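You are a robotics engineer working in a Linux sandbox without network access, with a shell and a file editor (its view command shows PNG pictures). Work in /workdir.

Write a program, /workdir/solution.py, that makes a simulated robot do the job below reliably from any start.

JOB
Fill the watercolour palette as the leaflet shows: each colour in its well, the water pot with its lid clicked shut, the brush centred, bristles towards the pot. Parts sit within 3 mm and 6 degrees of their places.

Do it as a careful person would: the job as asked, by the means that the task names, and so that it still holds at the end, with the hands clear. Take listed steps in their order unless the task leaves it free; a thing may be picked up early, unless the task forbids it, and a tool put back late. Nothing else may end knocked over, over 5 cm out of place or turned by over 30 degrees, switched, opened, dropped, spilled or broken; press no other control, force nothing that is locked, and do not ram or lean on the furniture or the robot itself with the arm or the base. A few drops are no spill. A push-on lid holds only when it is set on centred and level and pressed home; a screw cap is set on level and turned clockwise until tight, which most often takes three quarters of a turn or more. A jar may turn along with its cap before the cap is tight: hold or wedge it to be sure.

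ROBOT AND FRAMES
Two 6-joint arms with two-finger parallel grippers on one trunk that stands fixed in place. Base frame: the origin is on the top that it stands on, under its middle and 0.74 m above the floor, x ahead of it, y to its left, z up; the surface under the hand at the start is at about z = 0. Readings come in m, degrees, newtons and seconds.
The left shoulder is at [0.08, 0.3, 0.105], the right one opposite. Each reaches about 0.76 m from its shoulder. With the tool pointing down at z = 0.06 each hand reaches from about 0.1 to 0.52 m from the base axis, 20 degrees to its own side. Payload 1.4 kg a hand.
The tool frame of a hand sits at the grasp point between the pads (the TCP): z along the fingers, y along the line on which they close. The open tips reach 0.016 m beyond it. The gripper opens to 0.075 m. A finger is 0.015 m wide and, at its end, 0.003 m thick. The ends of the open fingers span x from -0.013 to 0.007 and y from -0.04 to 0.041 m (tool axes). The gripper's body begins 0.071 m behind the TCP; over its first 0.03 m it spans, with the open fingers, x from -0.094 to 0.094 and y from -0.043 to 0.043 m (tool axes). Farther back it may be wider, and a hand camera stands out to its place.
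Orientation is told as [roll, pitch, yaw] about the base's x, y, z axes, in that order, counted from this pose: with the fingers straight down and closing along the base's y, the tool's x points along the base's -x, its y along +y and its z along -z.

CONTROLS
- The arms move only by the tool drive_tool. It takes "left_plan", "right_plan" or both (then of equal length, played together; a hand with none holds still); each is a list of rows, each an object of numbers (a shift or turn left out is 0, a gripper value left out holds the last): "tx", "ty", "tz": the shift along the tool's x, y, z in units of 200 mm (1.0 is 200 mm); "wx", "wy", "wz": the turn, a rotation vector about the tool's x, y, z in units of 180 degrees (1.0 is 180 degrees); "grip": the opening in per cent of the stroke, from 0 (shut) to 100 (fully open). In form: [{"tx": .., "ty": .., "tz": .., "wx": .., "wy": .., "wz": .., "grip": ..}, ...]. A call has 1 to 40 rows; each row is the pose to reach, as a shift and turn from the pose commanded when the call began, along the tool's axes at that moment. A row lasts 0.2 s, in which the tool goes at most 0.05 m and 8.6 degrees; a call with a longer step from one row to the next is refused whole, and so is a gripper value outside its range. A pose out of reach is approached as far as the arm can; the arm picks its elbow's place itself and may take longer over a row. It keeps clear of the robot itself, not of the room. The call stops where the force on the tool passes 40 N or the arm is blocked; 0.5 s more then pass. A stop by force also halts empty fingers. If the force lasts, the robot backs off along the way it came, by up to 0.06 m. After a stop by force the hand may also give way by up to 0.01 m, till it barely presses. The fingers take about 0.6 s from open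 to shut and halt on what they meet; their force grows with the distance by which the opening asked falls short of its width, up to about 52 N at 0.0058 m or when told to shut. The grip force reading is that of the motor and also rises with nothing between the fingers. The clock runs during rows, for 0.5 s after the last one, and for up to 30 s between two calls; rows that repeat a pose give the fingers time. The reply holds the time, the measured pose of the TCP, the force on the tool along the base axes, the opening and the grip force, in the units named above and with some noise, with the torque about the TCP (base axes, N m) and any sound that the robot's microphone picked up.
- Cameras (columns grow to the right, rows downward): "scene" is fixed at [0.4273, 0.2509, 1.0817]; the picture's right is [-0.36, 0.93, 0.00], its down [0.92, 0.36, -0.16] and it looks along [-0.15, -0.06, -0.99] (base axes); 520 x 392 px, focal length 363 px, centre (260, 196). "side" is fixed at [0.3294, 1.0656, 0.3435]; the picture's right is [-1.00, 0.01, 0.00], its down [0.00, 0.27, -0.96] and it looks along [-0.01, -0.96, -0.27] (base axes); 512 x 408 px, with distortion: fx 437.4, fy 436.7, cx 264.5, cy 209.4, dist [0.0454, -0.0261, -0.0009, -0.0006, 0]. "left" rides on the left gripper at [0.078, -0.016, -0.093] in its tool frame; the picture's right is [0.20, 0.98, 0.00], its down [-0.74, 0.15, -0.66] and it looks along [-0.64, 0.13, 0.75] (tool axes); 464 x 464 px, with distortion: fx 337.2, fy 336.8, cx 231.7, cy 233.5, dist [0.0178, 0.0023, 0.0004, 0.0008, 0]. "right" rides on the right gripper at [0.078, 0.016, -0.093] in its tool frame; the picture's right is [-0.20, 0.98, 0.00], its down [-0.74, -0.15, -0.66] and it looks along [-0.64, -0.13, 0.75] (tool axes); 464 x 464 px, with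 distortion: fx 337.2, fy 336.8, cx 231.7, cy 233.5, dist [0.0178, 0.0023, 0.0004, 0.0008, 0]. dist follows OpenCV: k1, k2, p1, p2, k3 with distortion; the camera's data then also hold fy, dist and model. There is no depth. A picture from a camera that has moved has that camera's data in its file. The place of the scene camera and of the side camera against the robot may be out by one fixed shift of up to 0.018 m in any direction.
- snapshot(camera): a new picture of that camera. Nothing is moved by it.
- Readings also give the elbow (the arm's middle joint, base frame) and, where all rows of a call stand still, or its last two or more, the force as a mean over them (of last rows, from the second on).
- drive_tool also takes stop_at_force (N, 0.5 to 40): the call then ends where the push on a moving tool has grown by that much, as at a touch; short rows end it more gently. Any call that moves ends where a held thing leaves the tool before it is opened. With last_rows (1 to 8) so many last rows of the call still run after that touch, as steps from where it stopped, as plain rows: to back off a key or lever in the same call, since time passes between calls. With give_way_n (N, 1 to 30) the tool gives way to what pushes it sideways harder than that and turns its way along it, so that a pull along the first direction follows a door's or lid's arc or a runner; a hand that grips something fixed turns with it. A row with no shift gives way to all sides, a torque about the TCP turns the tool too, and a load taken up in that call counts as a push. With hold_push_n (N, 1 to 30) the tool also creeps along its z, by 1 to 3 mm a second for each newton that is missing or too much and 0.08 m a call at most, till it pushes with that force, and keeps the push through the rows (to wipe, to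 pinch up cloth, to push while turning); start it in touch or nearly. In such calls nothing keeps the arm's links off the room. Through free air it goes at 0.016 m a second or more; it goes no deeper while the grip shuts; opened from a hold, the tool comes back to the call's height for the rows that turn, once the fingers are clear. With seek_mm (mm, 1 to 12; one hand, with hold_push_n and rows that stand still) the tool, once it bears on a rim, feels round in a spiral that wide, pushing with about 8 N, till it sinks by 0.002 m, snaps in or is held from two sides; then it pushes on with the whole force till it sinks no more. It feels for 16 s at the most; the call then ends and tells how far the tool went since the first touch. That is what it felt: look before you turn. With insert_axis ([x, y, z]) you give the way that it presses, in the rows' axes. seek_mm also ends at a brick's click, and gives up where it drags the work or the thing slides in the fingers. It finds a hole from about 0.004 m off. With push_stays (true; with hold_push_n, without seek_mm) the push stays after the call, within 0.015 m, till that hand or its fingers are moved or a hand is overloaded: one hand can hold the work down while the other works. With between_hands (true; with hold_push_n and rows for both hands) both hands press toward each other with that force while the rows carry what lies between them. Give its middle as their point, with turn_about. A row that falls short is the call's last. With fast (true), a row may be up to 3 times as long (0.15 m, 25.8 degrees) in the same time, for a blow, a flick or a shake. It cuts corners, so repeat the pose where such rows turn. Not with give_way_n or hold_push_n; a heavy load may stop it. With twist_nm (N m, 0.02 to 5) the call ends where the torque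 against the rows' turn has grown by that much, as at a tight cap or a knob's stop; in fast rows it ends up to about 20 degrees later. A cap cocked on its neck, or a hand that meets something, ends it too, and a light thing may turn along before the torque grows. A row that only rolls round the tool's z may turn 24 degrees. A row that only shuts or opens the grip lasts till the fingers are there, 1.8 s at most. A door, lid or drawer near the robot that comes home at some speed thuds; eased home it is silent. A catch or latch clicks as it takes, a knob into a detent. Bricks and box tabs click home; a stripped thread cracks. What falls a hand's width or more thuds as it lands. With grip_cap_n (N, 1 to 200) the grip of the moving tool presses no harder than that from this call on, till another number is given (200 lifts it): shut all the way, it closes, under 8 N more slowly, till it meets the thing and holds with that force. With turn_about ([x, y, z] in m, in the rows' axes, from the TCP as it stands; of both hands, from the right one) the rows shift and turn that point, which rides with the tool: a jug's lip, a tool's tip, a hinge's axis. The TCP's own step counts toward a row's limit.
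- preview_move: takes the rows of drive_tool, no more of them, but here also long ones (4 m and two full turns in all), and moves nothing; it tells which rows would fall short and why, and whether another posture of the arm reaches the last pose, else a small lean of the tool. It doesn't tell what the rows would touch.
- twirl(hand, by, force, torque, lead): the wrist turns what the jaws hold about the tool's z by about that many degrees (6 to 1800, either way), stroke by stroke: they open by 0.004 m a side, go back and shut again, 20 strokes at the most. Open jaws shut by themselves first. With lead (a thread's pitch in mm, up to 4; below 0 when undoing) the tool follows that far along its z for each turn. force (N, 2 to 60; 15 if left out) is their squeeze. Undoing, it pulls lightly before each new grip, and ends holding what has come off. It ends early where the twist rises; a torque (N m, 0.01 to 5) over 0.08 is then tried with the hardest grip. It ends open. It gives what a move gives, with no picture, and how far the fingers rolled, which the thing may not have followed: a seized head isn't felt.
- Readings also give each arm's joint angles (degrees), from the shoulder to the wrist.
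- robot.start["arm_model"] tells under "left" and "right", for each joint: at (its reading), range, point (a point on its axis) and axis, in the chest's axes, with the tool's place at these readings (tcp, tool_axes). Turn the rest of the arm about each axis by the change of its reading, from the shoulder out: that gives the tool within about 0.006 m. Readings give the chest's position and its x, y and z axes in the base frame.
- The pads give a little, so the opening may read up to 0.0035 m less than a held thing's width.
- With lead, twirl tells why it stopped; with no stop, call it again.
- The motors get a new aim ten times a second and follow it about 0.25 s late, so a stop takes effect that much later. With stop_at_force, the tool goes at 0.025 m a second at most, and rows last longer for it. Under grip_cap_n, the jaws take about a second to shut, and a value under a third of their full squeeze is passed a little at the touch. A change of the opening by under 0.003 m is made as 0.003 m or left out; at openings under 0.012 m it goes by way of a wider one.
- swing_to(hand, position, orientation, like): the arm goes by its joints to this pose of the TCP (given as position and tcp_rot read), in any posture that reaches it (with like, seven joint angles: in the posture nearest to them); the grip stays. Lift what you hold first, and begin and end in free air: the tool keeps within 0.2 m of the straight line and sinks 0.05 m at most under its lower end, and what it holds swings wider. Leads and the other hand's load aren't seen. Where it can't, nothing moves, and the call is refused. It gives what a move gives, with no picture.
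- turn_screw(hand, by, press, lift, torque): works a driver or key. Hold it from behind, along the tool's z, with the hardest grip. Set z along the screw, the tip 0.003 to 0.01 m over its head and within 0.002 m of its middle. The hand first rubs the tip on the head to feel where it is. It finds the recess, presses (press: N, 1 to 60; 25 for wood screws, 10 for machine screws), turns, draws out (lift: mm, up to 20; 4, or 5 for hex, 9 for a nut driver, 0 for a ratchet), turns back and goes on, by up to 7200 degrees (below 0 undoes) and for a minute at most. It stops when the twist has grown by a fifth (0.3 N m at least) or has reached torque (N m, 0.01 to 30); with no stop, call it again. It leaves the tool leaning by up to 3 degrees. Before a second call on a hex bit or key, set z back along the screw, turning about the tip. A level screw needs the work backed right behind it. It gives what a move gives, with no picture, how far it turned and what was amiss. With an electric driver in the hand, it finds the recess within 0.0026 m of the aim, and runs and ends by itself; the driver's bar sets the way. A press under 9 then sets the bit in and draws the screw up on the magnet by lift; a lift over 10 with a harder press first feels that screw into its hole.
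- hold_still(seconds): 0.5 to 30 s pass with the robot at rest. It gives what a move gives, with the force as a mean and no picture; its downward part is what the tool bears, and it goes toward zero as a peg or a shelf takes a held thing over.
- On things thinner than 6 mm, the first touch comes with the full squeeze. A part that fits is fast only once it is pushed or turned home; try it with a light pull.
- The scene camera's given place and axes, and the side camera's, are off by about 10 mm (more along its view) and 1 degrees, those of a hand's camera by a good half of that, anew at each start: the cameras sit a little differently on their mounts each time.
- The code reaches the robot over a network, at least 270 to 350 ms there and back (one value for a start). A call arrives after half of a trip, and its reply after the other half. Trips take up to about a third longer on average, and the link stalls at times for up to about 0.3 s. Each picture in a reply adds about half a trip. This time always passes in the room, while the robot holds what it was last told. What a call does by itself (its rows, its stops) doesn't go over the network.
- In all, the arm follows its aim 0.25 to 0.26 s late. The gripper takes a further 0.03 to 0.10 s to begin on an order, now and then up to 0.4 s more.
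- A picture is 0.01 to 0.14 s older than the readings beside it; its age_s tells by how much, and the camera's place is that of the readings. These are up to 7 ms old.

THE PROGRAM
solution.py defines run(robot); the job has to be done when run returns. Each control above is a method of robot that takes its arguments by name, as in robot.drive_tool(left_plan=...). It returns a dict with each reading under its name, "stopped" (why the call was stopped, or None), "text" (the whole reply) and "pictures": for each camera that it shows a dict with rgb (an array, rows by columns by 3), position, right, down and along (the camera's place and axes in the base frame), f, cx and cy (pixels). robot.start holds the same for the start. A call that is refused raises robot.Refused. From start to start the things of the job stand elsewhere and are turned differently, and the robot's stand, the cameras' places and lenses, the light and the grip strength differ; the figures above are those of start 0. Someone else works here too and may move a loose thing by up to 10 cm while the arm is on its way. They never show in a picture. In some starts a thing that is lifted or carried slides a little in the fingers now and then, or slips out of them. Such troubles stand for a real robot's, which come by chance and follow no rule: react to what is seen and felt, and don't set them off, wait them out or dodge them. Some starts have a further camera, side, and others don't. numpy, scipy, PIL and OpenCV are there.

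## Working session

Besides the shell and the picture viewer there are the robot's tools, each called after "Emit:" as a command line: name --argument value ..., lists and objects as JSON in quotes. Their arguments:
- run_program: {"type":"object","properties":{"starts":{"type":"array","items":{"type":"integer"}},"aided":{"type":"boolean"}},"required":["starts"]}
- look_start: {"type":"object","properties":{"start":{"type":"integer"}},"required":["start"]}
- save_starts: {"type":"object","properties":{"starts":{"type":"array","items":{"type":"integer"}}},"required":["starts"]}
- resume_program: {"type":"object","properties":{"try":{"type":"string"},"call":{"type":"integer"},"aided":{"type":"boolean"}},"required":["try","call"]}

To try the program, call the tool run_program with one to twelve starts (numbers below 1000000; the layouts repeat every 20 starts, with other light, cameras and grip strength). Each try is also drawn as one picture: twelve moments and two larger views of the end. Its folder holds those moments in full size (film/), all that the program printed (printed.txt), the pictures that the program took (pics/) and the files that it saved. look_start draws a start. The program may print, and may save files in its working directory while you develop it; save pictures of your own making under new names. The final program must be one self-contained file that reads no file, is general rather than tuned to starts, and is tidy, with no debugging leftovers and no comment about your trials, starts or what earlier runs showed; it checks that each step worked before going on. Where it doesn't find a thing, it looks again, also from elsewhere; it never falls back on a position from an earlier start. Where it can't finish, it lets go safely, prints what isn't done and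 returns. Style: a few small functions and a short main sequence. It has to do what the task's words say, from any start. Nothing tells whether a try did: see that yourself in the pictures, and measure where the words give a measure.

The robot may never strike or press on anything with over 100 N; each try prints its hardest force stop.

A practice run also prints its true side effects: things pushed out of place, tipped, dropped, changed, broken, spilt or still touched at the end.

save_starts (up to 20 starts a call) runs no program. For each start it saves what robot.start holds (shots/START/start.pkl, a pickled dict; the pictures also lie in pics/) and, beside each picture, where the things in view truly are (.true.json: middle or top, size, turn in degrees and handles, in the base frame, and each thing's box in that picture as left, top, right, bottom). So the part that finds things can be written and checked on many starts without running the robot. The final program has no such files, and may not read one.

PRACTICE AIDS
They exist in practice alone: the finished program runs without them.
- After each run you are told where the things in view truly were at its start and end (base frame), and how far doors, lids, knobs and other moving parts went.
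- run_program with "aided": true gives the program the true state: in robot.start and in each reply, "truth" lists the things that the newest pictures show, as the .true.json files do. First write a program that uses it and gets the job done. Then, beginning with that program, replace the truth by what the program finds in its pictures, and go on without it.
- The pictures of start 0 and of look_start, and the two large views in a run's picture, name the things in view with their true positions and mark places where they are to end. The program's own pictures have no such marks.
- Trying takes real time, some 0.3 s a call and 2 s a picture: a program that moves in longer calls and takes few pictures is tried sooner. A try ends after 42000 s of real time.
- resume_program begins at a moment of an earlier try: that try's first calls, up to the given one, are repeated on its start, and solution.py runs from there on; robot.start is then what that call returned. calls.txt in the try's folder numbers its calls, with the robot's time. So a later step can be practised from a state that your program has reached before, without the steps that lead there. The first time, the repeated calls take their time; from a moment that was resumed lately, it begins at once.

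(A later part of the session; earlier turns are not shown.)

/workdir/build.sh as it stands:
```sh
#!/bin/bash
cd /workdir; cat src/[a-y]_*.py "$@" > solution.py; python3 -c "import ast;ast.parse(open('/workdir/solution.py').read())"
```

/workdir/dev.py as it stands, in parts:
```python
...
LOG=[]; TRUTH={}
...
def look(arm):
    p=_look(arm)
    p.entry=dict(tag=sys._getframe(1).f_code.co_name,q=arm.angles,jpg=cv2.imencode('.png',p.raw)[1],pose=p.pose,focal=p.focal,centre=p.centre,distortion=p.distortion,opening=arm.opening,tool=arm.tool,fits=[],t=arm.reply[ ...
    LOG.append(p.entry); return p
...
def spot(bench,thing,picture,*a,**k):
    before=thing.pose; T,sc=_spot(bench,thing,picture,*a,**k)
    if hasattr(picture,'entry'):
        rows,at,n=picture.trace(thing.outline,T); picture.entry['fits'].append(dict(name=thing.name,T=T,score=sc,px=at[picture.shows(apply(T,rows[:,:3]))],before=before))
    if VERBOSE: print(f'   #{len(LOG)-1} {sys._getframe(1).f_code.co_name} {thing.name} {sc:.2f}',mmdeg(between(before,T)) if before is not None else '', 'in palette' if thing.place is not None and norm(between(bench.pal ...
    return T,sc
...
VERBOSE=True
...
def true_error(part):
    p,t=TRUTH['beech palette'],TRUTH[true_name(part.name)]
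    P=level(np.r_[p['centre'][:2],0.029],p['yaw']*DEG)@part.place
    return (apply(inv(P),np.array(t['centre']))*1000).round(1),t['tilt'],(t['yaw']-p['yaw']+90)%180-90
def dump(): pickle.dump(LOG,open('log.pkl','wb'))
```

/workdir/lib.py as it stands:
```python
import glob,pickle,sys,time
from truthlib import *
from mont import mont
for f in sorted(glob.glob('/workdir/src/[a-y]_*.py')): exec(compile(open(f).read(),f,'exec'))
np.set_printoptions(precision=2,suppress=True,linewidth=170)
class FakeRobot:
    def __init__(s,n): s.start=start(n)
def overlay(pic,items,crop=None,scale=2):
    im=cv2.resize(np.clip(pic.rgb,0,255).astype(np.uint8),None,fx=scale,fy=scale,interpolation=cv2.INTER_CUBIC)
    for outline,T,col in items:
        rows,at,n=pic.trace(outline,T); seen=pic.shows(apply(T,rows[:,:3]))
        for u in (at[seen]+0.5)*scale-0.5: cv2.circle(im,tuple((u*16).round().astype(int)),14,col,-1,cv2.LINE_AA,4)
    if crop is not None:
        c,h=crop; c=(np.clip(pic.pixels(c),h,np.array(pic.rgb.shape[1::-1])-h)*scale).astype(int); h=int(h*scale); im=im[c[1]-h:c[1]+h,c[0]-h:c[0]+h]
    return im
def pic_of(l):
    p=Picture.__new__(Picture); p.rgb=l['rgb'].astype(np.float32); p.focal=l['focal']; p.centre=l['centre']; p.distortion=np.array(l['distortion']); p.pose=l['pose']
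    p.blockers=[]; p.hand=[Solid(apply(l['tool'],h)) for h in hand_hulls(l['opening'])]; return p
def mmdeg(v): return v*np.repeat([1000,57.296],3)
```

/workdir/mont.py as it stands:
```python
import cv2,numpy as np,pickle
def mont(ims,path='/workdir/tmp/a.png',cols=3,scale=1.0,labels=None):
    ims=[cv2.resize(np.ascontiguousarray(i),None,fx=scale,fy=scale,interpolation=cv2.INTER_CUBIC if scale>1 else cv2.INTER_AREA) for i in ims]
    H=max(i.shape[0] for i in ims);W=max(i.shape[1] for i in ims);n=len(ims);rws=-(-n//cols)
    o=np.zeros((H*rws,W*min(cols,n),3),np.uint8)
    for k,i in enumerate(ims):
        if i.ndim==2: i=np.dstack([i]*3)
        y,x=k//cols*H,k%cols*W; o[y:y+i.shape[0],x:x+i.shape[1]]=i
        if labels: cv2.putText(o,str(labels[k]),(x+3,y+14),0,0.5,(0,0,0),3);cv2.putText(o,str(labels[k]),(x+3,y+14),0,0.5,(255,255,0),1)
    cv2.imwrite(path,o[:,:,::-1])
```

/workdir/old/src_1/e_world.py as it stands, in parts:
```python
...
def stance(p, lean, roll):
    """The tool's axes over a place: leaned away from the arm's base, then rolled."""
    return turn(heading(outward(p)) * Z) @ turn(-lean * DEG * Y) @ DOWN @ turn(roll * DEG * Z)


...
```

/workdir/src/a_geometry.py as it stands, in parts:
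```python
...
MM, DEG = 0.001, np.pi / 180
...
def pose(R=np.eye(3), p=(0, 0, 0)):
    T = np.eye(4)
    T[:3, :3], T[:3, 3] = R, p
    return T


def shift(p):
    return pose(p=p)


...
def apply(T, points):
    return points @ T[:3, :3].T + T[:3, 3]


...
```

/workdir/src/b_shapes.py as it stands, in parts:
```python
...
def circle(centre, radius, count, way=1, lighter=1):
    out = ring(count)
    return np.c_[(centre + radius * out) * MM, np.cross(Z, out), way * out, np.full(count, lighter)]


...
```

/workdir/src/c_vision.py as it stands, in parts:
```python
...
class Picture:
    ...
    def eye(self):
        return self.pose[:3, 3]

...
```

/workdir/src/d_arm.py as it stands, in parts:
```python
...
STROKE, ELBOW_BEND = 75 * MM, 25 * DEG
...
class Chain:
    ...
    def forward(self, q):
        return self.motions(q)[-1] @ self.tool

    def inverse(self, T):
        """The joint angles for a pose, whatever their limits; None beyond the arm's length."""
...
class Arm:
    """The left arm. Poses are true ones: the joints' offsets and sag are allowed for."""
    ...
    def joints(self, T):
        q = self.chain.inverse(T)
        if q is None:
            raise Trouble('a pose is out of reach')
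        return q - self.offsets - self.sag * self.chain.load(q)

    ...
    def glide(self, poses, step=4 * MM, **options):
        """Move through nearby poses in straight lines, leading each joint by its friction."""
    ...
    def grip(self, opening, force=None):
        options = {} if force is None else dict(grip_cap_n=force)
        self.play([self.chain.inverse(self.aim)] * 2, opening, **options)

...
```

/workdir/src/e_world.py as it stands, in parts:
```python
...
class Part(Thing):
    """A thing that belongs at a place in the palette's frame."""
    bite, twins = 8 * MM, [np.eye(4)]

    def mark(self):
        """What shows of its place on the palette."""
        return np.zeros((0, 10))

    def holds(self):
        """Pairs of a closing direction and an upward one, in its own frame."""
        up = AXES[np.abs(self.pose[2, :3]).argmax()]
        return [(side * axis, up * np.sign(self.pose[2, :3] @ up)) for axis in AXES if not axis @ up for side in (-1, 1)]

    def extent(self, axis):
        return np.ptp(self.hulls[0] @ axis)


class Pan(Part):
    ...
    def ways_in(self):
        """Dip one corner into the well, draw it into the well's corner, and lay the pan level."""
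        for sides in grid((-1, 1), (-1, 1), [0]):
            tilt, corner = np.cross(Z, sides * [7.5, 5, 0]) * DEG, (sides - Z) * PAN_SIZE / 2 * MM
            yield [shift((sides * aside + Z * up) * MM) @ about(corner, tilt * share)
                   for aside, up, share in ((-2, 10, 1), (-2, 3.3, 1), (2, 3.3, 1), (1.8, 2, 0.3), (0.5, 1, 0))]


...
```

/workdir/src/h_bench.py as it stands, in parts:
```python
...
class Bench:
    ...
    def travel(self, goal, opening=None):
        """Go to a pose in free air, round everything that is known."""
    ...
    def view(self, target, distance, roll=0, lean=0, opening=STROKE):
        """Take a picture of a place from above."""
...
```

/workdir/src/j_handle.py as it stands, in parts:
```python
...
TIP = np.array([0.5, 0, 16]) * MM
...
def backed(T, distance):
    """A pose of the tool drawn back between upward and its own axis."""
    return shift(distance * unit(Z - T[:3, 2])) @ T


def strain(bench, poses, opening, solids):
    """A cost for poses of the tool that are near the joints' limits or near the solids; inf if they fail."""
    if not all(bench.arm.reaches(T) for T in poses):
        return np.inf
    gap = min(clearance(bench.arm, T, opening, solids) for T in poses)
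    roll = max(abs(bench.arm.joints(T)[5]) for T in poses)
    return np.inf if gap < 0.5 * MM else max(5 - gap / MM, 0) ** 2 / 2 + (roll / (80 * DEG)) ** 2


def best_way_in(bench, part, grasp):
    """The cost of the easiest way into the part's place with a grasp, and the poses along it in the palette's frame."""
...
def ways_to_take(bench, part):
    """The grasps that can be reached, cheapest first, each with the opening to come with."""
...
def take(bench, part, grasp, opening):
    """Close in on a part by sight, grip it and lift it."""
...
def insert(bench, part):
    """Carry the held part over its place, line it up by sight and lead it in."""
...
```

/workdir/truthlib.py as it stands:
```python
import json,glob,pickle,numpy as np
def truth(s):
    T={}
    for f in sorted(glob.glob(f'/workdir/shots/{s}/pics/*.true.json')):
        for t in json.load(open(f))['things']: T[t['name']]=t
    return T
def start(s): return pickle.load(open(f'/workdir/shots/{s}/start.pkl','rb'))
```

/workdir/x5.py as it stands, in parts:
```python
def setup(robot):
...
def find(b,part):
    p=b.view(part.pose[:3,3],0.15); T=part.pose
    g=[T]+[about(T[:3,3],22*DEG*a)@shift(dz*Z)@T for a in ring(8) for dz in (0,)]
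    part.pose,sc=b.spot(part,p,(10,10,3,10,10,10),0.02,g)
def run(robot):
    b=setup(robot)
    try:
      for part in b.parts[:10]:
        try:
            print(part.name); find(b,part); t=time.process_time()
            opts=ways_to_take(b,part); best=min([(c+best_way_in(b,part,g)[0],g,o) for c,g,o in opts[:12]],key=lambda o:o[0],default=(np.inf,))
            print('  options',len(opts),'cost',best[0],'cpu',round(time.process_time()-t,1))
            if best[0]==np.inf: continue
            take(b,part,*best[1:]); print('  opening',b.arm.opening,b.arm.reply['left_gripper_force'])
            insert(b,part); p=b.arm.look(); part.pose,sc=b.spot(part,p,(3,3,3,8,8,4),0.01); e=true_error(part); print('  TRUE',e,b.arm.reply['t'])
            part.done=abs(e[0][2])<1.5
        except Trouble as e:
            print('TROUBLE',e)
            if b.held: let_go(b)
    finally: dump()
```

View /workdir/runs/008_start12/film.png

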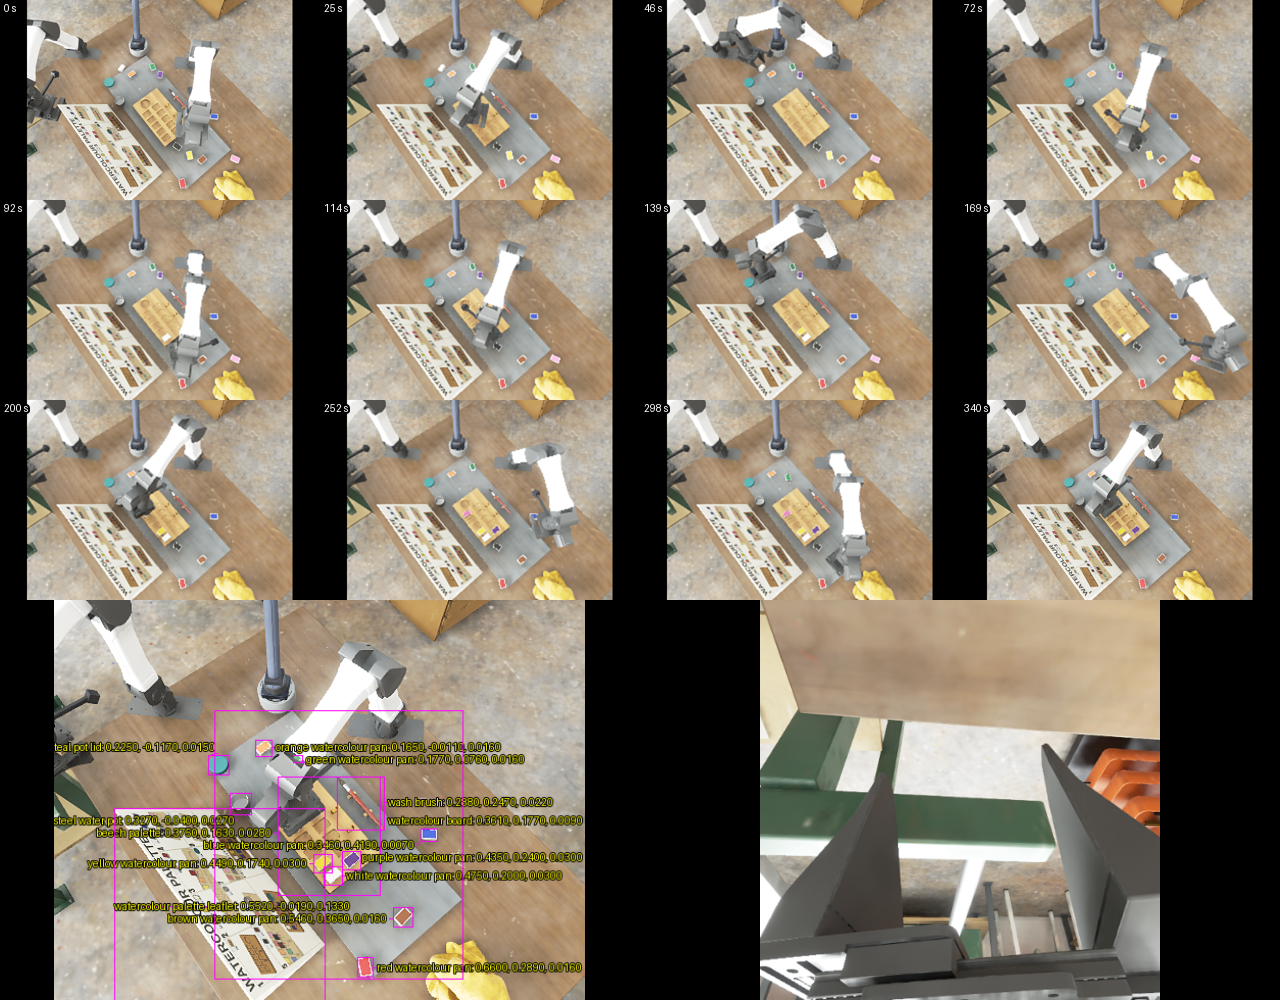

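```bash
cd /workdir; cat > v.py <<'E'
import sys,glob,pickle,cv2,numpy as np
from mont import mont
def load(run): return pickle.load(open(glob.glob(f'/workdir/runs/{run}/log.pkl')[0],'rb'))
def show(run,idx,cols=4,scale=0.8,crop=None):
    L=load(run); L=L['looks'] if isinstance(L,dict) else L; ims=[];lab=[]
    for i in idx:
        l=L[i]; im=cv2.imdecode(l['jpg'],1); k=max(scale,1); im=cv2.resize(im,None,fx=k,fy=k,interpolation=cv2.INTER_CUBIC)
        for f,col in zip(l['fits'],[(0,255,0),(0,0,255),(255,0,255),(0,255,255)]*30):
            for u in (f['px']+0.5)*k-0.5: cv2.circle(im,tuple((u*16).round().astype(int)),13,col,-1,cv2.LINE_AA,4)
        if crop: im=im[int(crop[1]*k):int(crop[3]*k),int(crop[0]*k):int(crop[2]*k)]
        ims.append(im); lab.append(f"{i} {l['tag']} "+' '.join(f"{f['name'][:4]} {f['score']:.2f}" for f in l['fits'][:3]))
    mont(ims,cols=cols,labels=lab,scale=min(scale,1))
if __name__=='__main__':
    a=sys.argv; idx=eval('np.r_['+a[2]+']'); show(a[1],idx,int(a[3]) if len(a)>3 else 4,float(a[4]) if len(a)>4 else 0.8,eval(a[5]) if len(a)>5 else None)
E
python3 v.py 008_start12 37:40,67,12,17,18,50; python3 -c "
from v import *
L=load('008_start12')
for i in (37,38,39): print(np.degrees(L[i]['q']).round(1),L[i]['tool'][:3,3].round(4),L[i]['tool'][:3,2].round(2),L[i]['fits'][0]['T'][:3,3].round(4))"
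```

```text
[-4.6 53.6 39.8 63.8 85.9 94.2] [0.63   0.2964 0.08  ] [ 0.35 -0.   -0.94] [0.6519 0.2968 0.0156]
[ 2.5 62.8 24.6 61.2 98.2 17.2] [0.6369 0.2919 0.0613] [ 0.48  0.16 -0.86] [0.6548 0.2975 0.0165]
[ 2.5 68.4 17.4 63.  98.9 17.2] [0.6449 0.2937 0.0446] [ 0.48  0.17 -0.86] [0.659  0.2978 0.0172]
```

View /workdir/tmp/a.png

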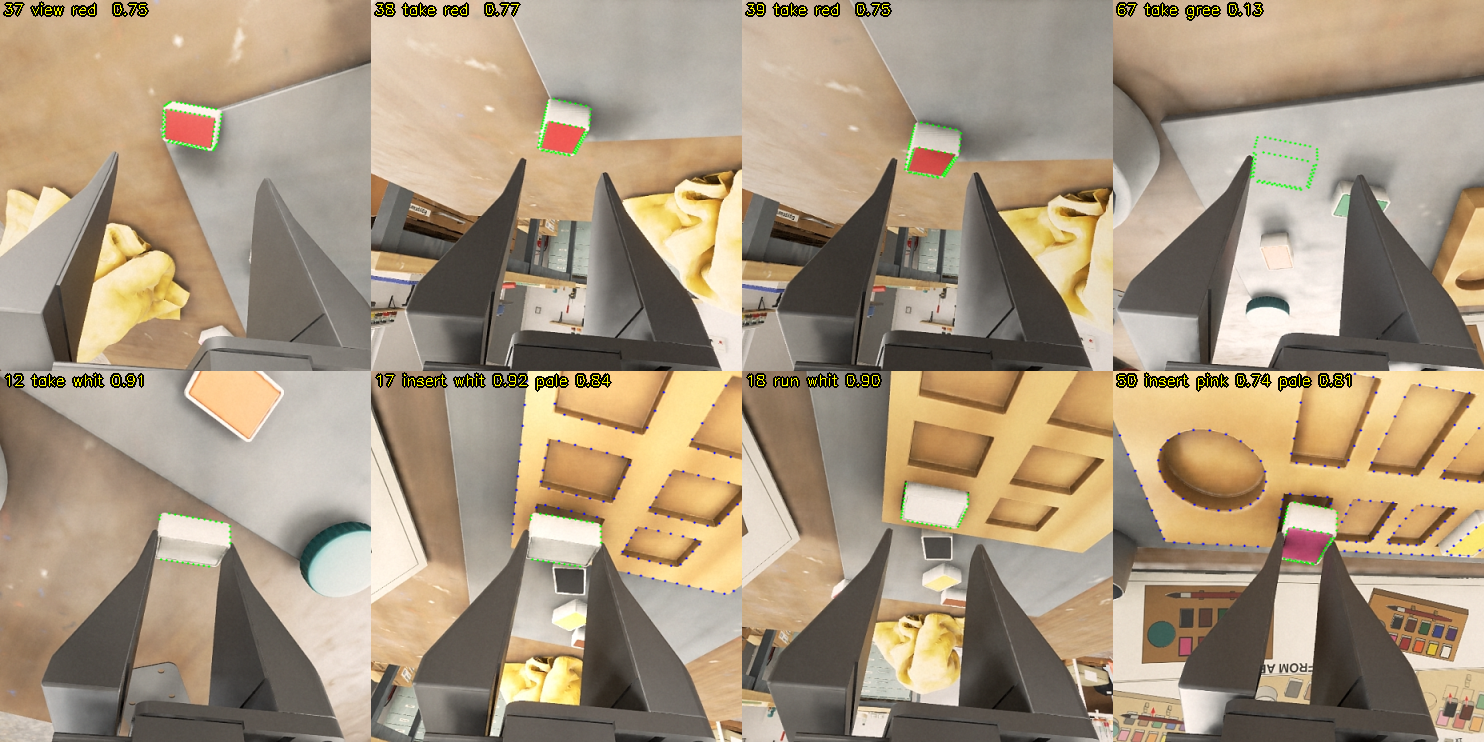

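```bash
cd /workdir; python3 - <<'E'
s=open('src/j_handle.py').read()
s=s.replace("np.inf if gap < 0.5 * MM else","np.inf if gap < -2 * MM else")
open('src/j_handle.py','w').write(s)
s=open('src/e_world.py').read()
s=s.replace("bite, twins = 8 * MM,","bite, twins = 7 * MM,").replace("((-2, 10, 1), (-2, 3.3, 1), (2, 3.3, 1), (1.8, 2, 0.3), (0.5, 1, 0))","((-2, 10, 1), (-2, 3, 1), (2, 3, 1), (1.8, 2, 0.3), (0.5, 1.5, 0))")
open('src/e_world.py','w').write(s)
s=open('dev.py').read()
s=s.replace("def dump(): pickle.dump(LOG,open('log.pkl','wb'))","""MOVES=[]
_play=Arm.play
def play(arm,postures,*a,**k):
    q0=arm.angles; a0=arm.chain.inverse(arm.aim); ok=_play(arm,postures,*a,**k)
    MOVES.append(dict(tag=sys._getframe(1).f_code.co_name,q0=q0,a0=a0,postures=np.array(postures),q1=arm.angles,f=arm.reply['left_ft_force'],look=len(LOG))); return ok
Arm.play=play
def dump(): pickle.dump(dict(looks=LOG,moves=MOVES),open('log.pkl','wb'))""")
s=s.replace("if VERBOSE: print(","if VERBOSE: print(")
open('dev.py','w').write(s)
s=open('x5.py').read()
a=s.index('def run(robot)')
open('xs.py','w').write(s[:a])
E
cat > x6.py <<'E'
def do(b,part):
    print(part.name); find(b,part) if not isinstance(part,Brush) else None
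    if isinstance(part,Brush):
        p=b.view(part.pose[:3,3],0.2); part.pose,sc=b.spot(part,p,(10,10,3,0.1,2,5),0.02,[part.pose])
    t=time.process_time()
    opts=ways_to_take(b,part); best=min([(c+best_way_in(b,part,g)[0],g,o) for c,g,o in opts[:6]],key=lambda o:o[0],default=(np.inf,))
    print('  options',len(opts),'cost',best[0],'cpu',round(time.process_time()-t,1))
    take(b,part,*best[1:]); print('  opening',b.arm.opening,b.arm.reply['left_gripper_force'])
    insert(b,part); p=b.arm.look(); part.pose,sc=b.spot(part,p,(3,3,3,8,8,4),0.01); e=true_error(part); print('  TRUE',e,b.arm.reply['t'])
    part.done=True
def run(robot):
    b=setup(robot); arm=b.arm
    try:
        pot,lid,brush=b.parts[10:]
        do(b,pot); do(b,lid); print(TRUTH['teal pot lid'],TRUTH['steel water pot'])
        top=apply(lid.pose,6*MM*Z); R=stance(top,8,0); T=pose(R,top)@shift(-TIP)
        b.travel(backed(T,0.03),0); p=arm.look(); lid.pose,sc=b.spot(lid,p,(3,3,3,8,8,4),0.01); top=apply(lid.pose,6*MM*Z); T=pose(R,top)@shift(-TIP)
        arm.glide([backed(T,0.004)])
        for d in (0,2,4,6,8,10,12,14,16):
            arm.play([arm.joints(shift(-d*MM*Z)@T)]*4); print(d,(inv(T)@arm.tool)[:3,3]*1000,arm.reply['left_ft_force'],arm.reply['text'][-200:] if d==0 else '')
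            if arm.reply['left_ft_force'][2]>33 or arm.reply['stopped']: break
        arm.glide([backed(T,0.04)]); arm.grip(STROKE); p=arm.look(); lid.pose,sc=b.spot(lid,p,(3,3,3,8,8,4),0.01); print('  TRUE',true_error(lid),TRUTH['teal pot lid'])
        do(b,brush)
    except Trouble as e: print('TROUBLE',e)
    finally: dump()
E
./build.sh dev.py xs.py x6.py
```

```text
(no output)
```

Emit:
run_program --starts '[12]' --aided true

```text
start 12: the program ran to its end; ended at 174 s after 111 calls; force stops 0; side effects: none; picture: runs/009_start12/film.png
truly, at the start (base frame, m): beech palette middle [0.375, 0.163, 0.028], turned -135.0 degrees; white watercolour pan middle [0.134, -0.07, 0.012], turned 65.0 degrees; yellow watercolour pan middle [0.54, 0.312, 0.016], turned -73.0 degrees; orange watercolour pan middle [0.166, -0.011, 0.016], turned -135.0 degrees; red watercolour pan middle [0.66, 0.289, 0.016], turned 108.0 degrees; pink watercolour pan middle [0.531, 0.516, 0.007], turned 160.0 degrees; purple watercolour pan middle [0.155, 0.135, 0.016], turned -91.0 degrees; blue watercolour pan middle [0.343, 0.417, 0.007], turned -178.0 degrees; green watercolour pan middle [0.113, 0.091, 0.016], turned -65.0 degrees; brown watercolour pan middle [0.552, 0.368, 0.016], turned -135.0 degrees; black watercolour pan middle [0.507, 0.254, 0.016], turned -30.0 degrees; steel water pot middle [0.327, -0.04, 0.027], turned -131.0 degrees; wash brush middle [0.288, 0.247, 0.022], turned -135.0 degrees; teal pot lid middle [0.225, -0.117, 0.015], turned 163.0 degrees; watercolour board middle [0.361, 0.177, 0.009], turned -135.0 degrees; watercolour palette leaflet middle [0.552, -0.019, 0.133], turned -133.0 degrees
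truly, at the end (base frame, m): beech palette middle [0.375, 0.163, 0.028], turned -135.0 degrees; white watercolour pan middle [0.134, -0.07, 0.012], turned 65.0 degrees; yellow watercolour pan middle [0.54, 0.312, 0.016], turned -73.0 degrees; orange watercolour pan middle [0.166, -0.011, 0.016], turned -135.0 degrees; red watercolour pan middle [0.66, 0.289, 0.016], turned 108.0 degrees; pink watercolour pan middle [0.531, 0.516, 0.007], turned 160.0 degrees; purple watercolour pan middle [0.155, 0.135, 0.016], turned -91.0 degrees; blue watercolour pan middle [0.343, 0.417, 0.007], turned -178.0 degrees; green watercolour pan middle [0.113, 0.091, 0.016], turned -65.0 degrees; brown watercolour pan middle [0.552, 0.368, 0.016], turned -135.0 degrees; black watercolour pan middle [0.507, 0.254, 0.016], turned -30.0 degrees; steel water pot middle [0.324, 0.084, 0.037], turned -118.0 degrees; wash brush middle [0.333, 0.2, 0.04], turned -135.0 degrees; teal pot lid middle [0.32, 0.087, 0.058], turned -131.0 degrees; watercolour board middle [0.361, 0.177, 0.009], turned -135.0 degrees; watercolour palette leaflet middle [0.552, -0.019, 0.133], turned -133.0 degrees
k_palette palette 0.87 [ 0.7  0.1  0.3 -0.1  0.  -0.1]  
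   #29 do lid 0.62 [-0.7 -3.2  0.1 15.2  4.9 -0.7] in palette [-0.6 -5.5  5.5]
  TRUE (array([ 0.4, -6.6,  7. ]), 21, 4.0) 113.7
{'name': 'teal pot lid', 'centre': [0.319, 0.088, 0.058], 'size': [0.05, 0.05, 0.012], 'yaw': -131.0, 'tilt': 21, 'foot_top_z': [0.043, 0.073]} {'name': 'steel water pot', 'centre': [0.324, 0.084, 0.037], 'size': [0.044, 0.044, 0.036], 'yaw': -118.0, 'tilt': 0, 'foot_top_z': [0.019, 0.055]}
   #30 run lid 0.71 [ 0.1 -0.2  0.8  2.6 -2.5 -1. ] in palette [-0.4 -5.8  6.2]
0 [-0.8  0.2 -0.7] [0.5, -0.4, 0.5] lbow: [0.0721, -0.3061, 0.369]
left joints allow a turn about the tool's z of: [120.0, -120.0]
chest position: [-0.0001, 0.0001, 0.1051]
chest axes: [[1.0, 0.0, 0.0], [0.0, 1.0, 0.0], [0.0, 0.0, 1.0]]
2 [ 0.5 -0.   1.1] [1.7, -0.2, 1.7] 
4 [ 0.6 -0.   1.2] [0.9, -1.0, 2.5] 
6 [ 0.4 -0.   1.4] [0.6, -1.0, 3.7] 
8 [ 0.4 -0.1  1.6] [1.3, -1.1, 6.1] 
10 [0.8 0.  1.7] [1.3, -1.2, 5.6] 
12 [0.7 0.2 1.8] [1.1, -2.4, 7.3] 
14 [0.5 0.4 2.1] [1.9, -0.5, 8.5] 
16 [0.2 0.3 2.3] [1.4, -1.3, 10.0] 
   #31 run lid 0.71 [-0.1  0.4 -0.6 -1.  -0.7  1.4] in palette [-0.5 -5.3  5.7]
  TRUE (array([ 0.4, -5.2,  7. ]), 21, 4.0) {'name': 'teal pot lid', 'centre': [0.32, 0.087, 0.058], 'size': [0.05, 0.05, 0.012], 'yaw': -131.0, 'tilt': 21, 'foot_top_z': [0.043, 0.073]}
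brush
   #32 do brush 0.68 [-0.6 -2.4 -1.9 -1.  -1.   0. ]  
  options 74 cost 0.8425285974904373 cpu 0.4
   #33 take brush 0.64 [-1.6 -0.1 -2.1 -0.1  3.7 -0.1]  
   #34 take brush 0.68 [ 0.1 -1.  -1.4 -0.1  0.7 -0.5]  
   #35 take brush 0.61 [ 0.1  0.1  0.6 -0.1 -0.4 -0. ]  
   #36 take brush 0.63 [-0.5 -0.6  0.3 -0.2 -0.1  0.3]  
   #37 check_held brush 0.67 [ 1.9 -1.5  0.3  0.  -2.7  0. ]  
  opening 0.0104 11.9
   #38 check_held brush 0.67 [ 0.3 -0.  -0.  -0.  -0.8  0.1]  
   #38 check_palette palette 0.86 [ 1.2  0.2 -1.5 -0.1  0.6 -0.1]  
   #39 check_held brush 0.64 [-0.2 -0.1 -0.7  0.   0.  -0.1] in palette [-0.2 -1.2 14.6]
   #39 check_palette palette 0.81 [ 0.  -0.5  0.2 -0.2  0.1  0. ]  
   #40 check_held brush 0.66 [-0.1 -0.1 -0.1  0.   0.2  0. ] in palette [-0.8 -0.2 16.8]
   #40 check_palette palette 0.82 [-0.1  0.3  0.2  0.  -0.   0. ]  
   #41 check_held brush 0.66 [-0.  -0.  -0.1  0.  -0.   0. ] in palette [ 0.8 -0.1 17.2]
   #41 check_palette palette 0.82 [ 0.3  0.2 -0.4  0.  -0.1 -0. ]  
   #42 do brush 0.60 [ 0.6  0.7  2.8 -0.1  2.3 -0.9] in palette [ 0.9 -0.3  3.1]
  TRUE (array([2.1, 0.1, 1. ]), 27, 0.0) 173.8
```

```bash
cd /workdir; cat runs/009_start12/printed.txt | cut -c1-330 | head -50
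```

```text
offsets [ 0.  -0.5  0.7  0.7  2.3  0.9] err 0.0005998380956076135
water pot
   #7 find water pot 0.76 [-2.3  0.3  2.   0.6 -0.8 -7.4]  
  options 328 cost 0.06057651561173616 cpu 3.6
   #8 take water pot 0.69 [-1.2  0.4  0.5 -0.2  0.3 -4.2]  
   #9 take water pot 0.65 [ 1.9  0.5 -0.1  0.8 -0.6 -2.8]  
   #10 take water pot 0.61 [ 0.4 -0.3  0.5 -0.4 -0.4 -3.5]  
   #11 take water pot 0.68 [-0.  -0.1 -0.4 -0.2  0.2  0.5]  
   #12 check_held water pot 0.58 [-0.4  0.6  0.3  0.4  0.1 -0.2]  
  opening 0.0428 13.0
   #13 check_held water pot 0.71 [-0.3  0.2 -0.6 -0.3  0.5 -0. ]  
   #13 check_palette palette 0.87 [-0.3  0.5  0.6  0.1 -0.3  0.2]  
   #14 check_held water pot 0.70 [-0.   0.1 -0.1  0.1 -0.  -0.1] in palette [-1.  -2.2 15.9]
   #14 check_palette palette 0.87 [ 0.4 -0.8 -0.1  0.  -0.  -0. ]  
   #15 check_held water pot 0.68 [ 0. -0.  0.  0.  0. -0.] in palette [ 0.2 -1.2 14.7]
   #15 check_palette palette 0.86 [ 1.3  0.7  0.1  0.  -0.  -0.2]  
   #16 check_held water pot 0.69 [-0.   0.  -0.1  0.  -0.  -0.1] in palette [ 0.6 -0.7 15.6]
   #16 check_palette palette 0.88 [-0.1 -0.  -0.1  0.  -0.   0. ]  
   #17 check_held water pot 0.70 [-0.   0.  -0.  -0.   0.  -0.1] in palette [-0.3 -0.9 15. ]
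   #17 check_palette palette 0.86 [-0.6 -0.2  0.2 -0.   0.1  0.1]  
   #18 do water pot 0.82 [-0.7 -2.  -4.1 -1.1 -0.2  1.6] in palette [-0.4 -0.6  0.6]
  TRUE (array([-0.3, -0.2, -0. ]), 0, 17.0) 78.1
lid
   #19 find lid 0.70 [-3.9  0.4  2.  -0.2  0.1 -1.5]  
  options 267 cost 0.22289456265672325 cpu 1.9
   #20 take lid 0.77 [ 0.8  0.7  1.8  0.2 -0.8  1.2]  
   #21 take lid 0.74 [-1.2 -1.6 -0.2  0.3  0.2 -1.5]  
   #22 take lid 0.73 [ 0.4  1.4  0.5  0.2 -0.1 -0.3]  
   #23 take lid 0.72 [ 1.   0.5 -0.7  0.1  0.   1.4]  
   #24 check_held lid 0.78 [-0.8  1.7  2.9  0.2  0.5 -0.4]  
  opening 0.0494 14.1
   #25 check_held lid 0.69 [ 0.1  0.4 -0.5  0.9  0.4 -0.3]  
   #25 check_palette palette 0.87 [-0.5  0.9  0.   0.1 -0.1  0.1]  
   #26 check_held lid 0.70 [-0.1 -0.  -0.  -0.3  0.3 -0.2] in palette [-0.  -1.8 13.4]
   #26 check_palette palette 0.88 [-0.4 -0.8 -0.3 -0.1 -0.   0.1]  
   #27 check_held lid 0.70 [-0.   0.  -0.   0.1  0.  -0.3] in palette [-0.6 -0.6 13.6]
   #27 check_palette palette 0.86 [ 0.1  0.1  0.1  0.   0.  -0.1]  
   #28 check_held lid 0.68 [ 0.1 -0.1  0.1 -0.1  0.1 -0.3] in palette [ 0.5 -0.6 13.8]
   #28 check_palette palette 0.87 [ 0.7  0.1  0.3 -0.1  0.  -0.1]  
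   #29 do lid 0.62 [-0.7 -3.2  0.1 15.2  4.9 -0.7] in palette [-0.6 -5.5  5.5]
  TRUE (array([ 0.4, -6.6,  7. ]), 21, 4.0) 113.7
{'name': 'teal pot lid', 'centre': [0.319, 0.088, 0.058], 'size': [0.05, 0.05, 0.012], 'yaw': -131.0, 'tilt': 21, 'foot_top_z': [0.043, 0.073]} {'name': 'steel water pot', 'centre': [0.324, 0.084, 0.037], 'size': [0.044, 0.044, 0.036], 'yaw': -118.0, 'tilt': 0, 'foot_top_z': [0.019, 0.055]}
   #30 run lid 0.71 [ 0.1 -0.2  0.8  2.6 -2.5 -1. ] in palette [-0.4 -5.8  6.2]
0 [-0.8  0.2 -0.7] [0.5, -0.4, 0.5] lbow: [0.0721, -0.3061, 0.369]
left joints allow a turn about the tool's z of: [120.0, -120.0]
chest position: [-0.0001, 0.0001, 0.1051]
chest axes: [[1.0, 0.0, 0.0], [0.0, 1.0, 0.0], [0.0, 0.0, 1.0]]
2 [ 0.5 -0.   1.1] [1.7, -0.2, 1.7] 
4 [ 0.6 -0.   1.2] [0.9, -1.0, 2.5] 
6 [ 0.4 -0.   1.4] [0.6, -1.0, 3.7] 
```

```bash
cd /workdir; python3 v.py 009_start12 17,18,23,24,28,29,31,41 4 1.5 "(100,60,370,330)"; cat > t7.py <<'E'
from lib import *
from v import load
D=load('009_start12'); arm=Arm(FakeRobot(12)); M=[m for m in D['moves'] if m['tag']=='run']
for m in M:
    q=m['q1']; T=arm.chain.forward(q); tip=apply(T,TIP); J=np.array([(apply(arm.chain.forward(q+1e-5*e),TIP)-tip)/1e-5 for e in np.eye(6)])
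    print(np.degrees(m['postures'][-1]-q),m['f'],J@np.array(m['f']))
print(J*1000)
G=[m for m in D['moves'] if m['tag']=='glide']
for m in G[:40]:
    d=np.degrees(m['q1']-m['q0']); print(len(m['postures']),'moved',d,'lag',np.degrees(m['postures'][-1]-m['q1']))
E
python3 t7.py | head -48
```

```text
[-0.04 -0.13  0.35 -0.19 -0.17 -0.2 ] [0.5, -0.4, 0.5] [-0.01 -0.18 -0.31 -0.17 -0.   -0.  ]
[-0.07  0.    0.21 -0.28 -0.16 -0.13] [1.7, -0.2, 1.7] [-0.32 -0.59 -0.85 -0.38  0.16 -0.04]
[-0.07  0.06  0.54 -0.68 -0.16 -0.13] [0.9, -1.0, 2.5] [ 0.06 -0.84 -1.02 -0.35 -0.05  0.01]
[-0.07  0.1   0.93 -1.11 -0.16 -0.13] [0.6, -1.0, 3.7] [ 0.13 -1.21 -1.25 -0.29 -0.09  0.02]
[-0.08  0.25  1.16 -1.39 -0.16 -0.15] [1.3, -1.1, 6.1] [-0.   -1.99 -2.03 -0.45 -0.04  0.01]
[-0.05  0.76  0.97 -1.29 -0.17 -0.21] [1.3, -1.2, 5.6] [ 0.02 -1.84 -1.93 -0.47 -0.05  0.01]
[-0.02  0.91  1.22 -1.59 -0.16 -0.18] [1.1, -2.4, 7.3] [ 0.38 -2.4  -2.54 -0.64 -0.25  0.06]
[ 0.02  0.93  1.6  -2.   -0.15 -0.15] [1.9, -0.5, 8.5] [-0.28 -2.76 -2.68 -0.49  0.1  -0.02]
[-0.    1.03  1.89 -2.29 -0.15 -0.16] [1.4, -1.3, 10.0] [ 0.03 -3.24 -3.09 -0.53 -0.08  0.02]
[[-217.7  -256.92    0.  ]
 [ -30.46   24.85 -316.69]
 [-228.99  186.85 -253.  ]
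 [-201.43  164.36   -3.28]
 [ 116.05  140.4    -6.17]
 [ -28.75  -33.87    1.53]]
5 moved [ 0.3   0.38  4.09 -3.42  0.33 -3.42] lag [ 0.06  0.04 -0.06 -0.26  0.16 -0.32]
3 moved [ 0.17 -1.13  4.49 -4.5  -0.9  -2.63] lag [ 0.15 -0.27 -0.4   0.13 -0.2  -0.23]
3 moved [ 0.41  0.61 -2.12  1.4  -0.22 -3.26] lag [ 0.    0.55 -0.29  0.4  -0.31 -0.16]
1 moved [-0.39  0.27 -0.36  0.18  0.18  0.65] lag [ 0.    0.72 -0.58  0.52  0.31  0.17]
3 moved [-0.02  0.41 -4.95  4.56 -0.1  -0.12] lag [-0.05  0.42 -0.81  0.77  0.11  0.05]
9 moved [-0.6   0.35  5.18 -6.17 -0.66  0.17] lag [-0.07 -0.08  0.54 -0.71 -0.47  0.22]
1 moved [ 0.23  0.26 -0.01 -0.27 -0.1   0.03] lag [ 0.14 -0.57  0.21 -0.37 -0.34  0.17]
1 moved [ 0.16 -0.02 -0.23 -0.01 -0.41 -0.18] lag [ 0.18 -0.34 -0.35  0.09 -0.05  0.16]
1 moved [-0.04  0.09  0.03 -0.16  0.37  0.3 ] lag [ 0.09 -0.26 -0.18 -0.01  0.22  0.19]
1 moved [-0.09  0.18 -0.23  0.1   0.03 -0.  ] lag [ 0.02 -0.4  -0.29  0.14  0.07 -0.03]
21 moved [ 0.47  5.73 -4.92  4.25  0.53  0.33] lag [ 0.08  0.91 -0.17  0.43  0.33  0.15]
5 moved [-0.13 -0.91 -5.68  6.3  -0.03 -0.03] lag [ 0.02 -0.24 -0.39  0.61  0.04 -0.08]
5 moved [-0.18  1.08  2.75 -2.65 -0.67  0.86] lag [-0.07  0.1   0.25 -0.45 -0.13  0.06]
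3 moved [ 0.34 -1.08  4.55 -4.37  0.41 -1.68] lag [-0.13 -0.31 -0.03 -0.03 -0.06 -0.36]
1 moved [-0.05  0.9  -2.28  0.99 -0.3  -0.32] lag [-0.1   0.07  0.22  0.16 -0.38 -0.26]
3 moved [ 0.02  0.32 -5.26  4.73 -0.05 -0.07] lag [-0.08  0.63 -0.74  0.72  0.06  0.02]
10 moved [-0.48  1.03  4.99 -5.61 -0.46  0.44] lag [-0.21  0.41  0.08 -0.18 -0.39  0.05]
1 moved [-0.35  0.03 -0.09 -0.22 -0.4  -0.27] lag [-0.12 -0.35  0.1  -0.37 -0.32 -0.07]
1 moved [ 0.14  0.19 -0.22  0.1   0.11  0.57] lag [ 0.07  0.09 -0.37  0.43 -0.16  0.08]
8 moved [-0.04  0.17  1.24 -1.41 -0.03 -0.03] lag [ 0.05  0.51  1.27 -1.54 -0.32  0.16]
5 moved [-0.17 -0.52 -5.84  6.36  0.1  -0.07] lag [-0.01 -0.37 -0.57  0.64 -0.09 -0.11]
6 moved [ 0.33  1.08  4.76 -5.71  0.75  0.43] lag [ 0.03  0.03  0.07 -0.12 -0.18  0.02]
11 moved [-0.13 -0.94 -8.42  9.69 -0.41 -0.62] lag [ 0.12 -0.21 -0.54  0.69 -0.05  0.21]
5 moved [ 2.12 -1.29  5.36 -6.61  3.18  2.24] lag [-0.05 -0.42  0.37 -0.23  0.2  -0.1 ]
4 moved [ 0.25  0.67  2.86 -3.59  0.58 -0.45] lag [ 0.12  0.12  0.24 -0.23  0.36 -0.22]
1 moved [-0.22 -0.19 -0.61  0.81 -0.34 -0.1 ] lag [-0.19 -0.13 -0.04  0.02 -0.15 -0.14]
1 moved [-0.03 -0.1   0.62  0.2   0.18  0.29] lag [-0.04  0.35 -0.04  0.33  0.37  0.25]
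3 moved [ 0.28 -1.36 -3.44  4.87 -0.07  0.19] lag [ 0.04 -0.66 -0.15  0.43  0.08  0.19]
10 moved [ 0.69  0.72  6.13 -6.63  1.08  0.77] lag [ 0.25  0.19  0.08 -0.31  0.3   0.19]
1 moved [ 0.1  -0.48 -0.07  0.19  0.23  0.12] lag [ 0.36 -0.25 -0.52  0.46  0.32  0.4 ]
1 moved [ 0.23 -0.08 -0.04  0.46 -0.06  0.16] lag [ 0.1   0.23 -0.3   0.07 -0.13  0.22]
12 moved [-0.14  1.04  2.87 -3.65 -0.03 -0.03] lag [-0.13  0.27  0.28 -0.55 -0.07 -0.21]
5 moved [ 0.28 -1.66 -4.97  6.49  0.04  0.17] lag [ 0.07 -0.32 -0.54  0.69 -0.02  0.22]
```

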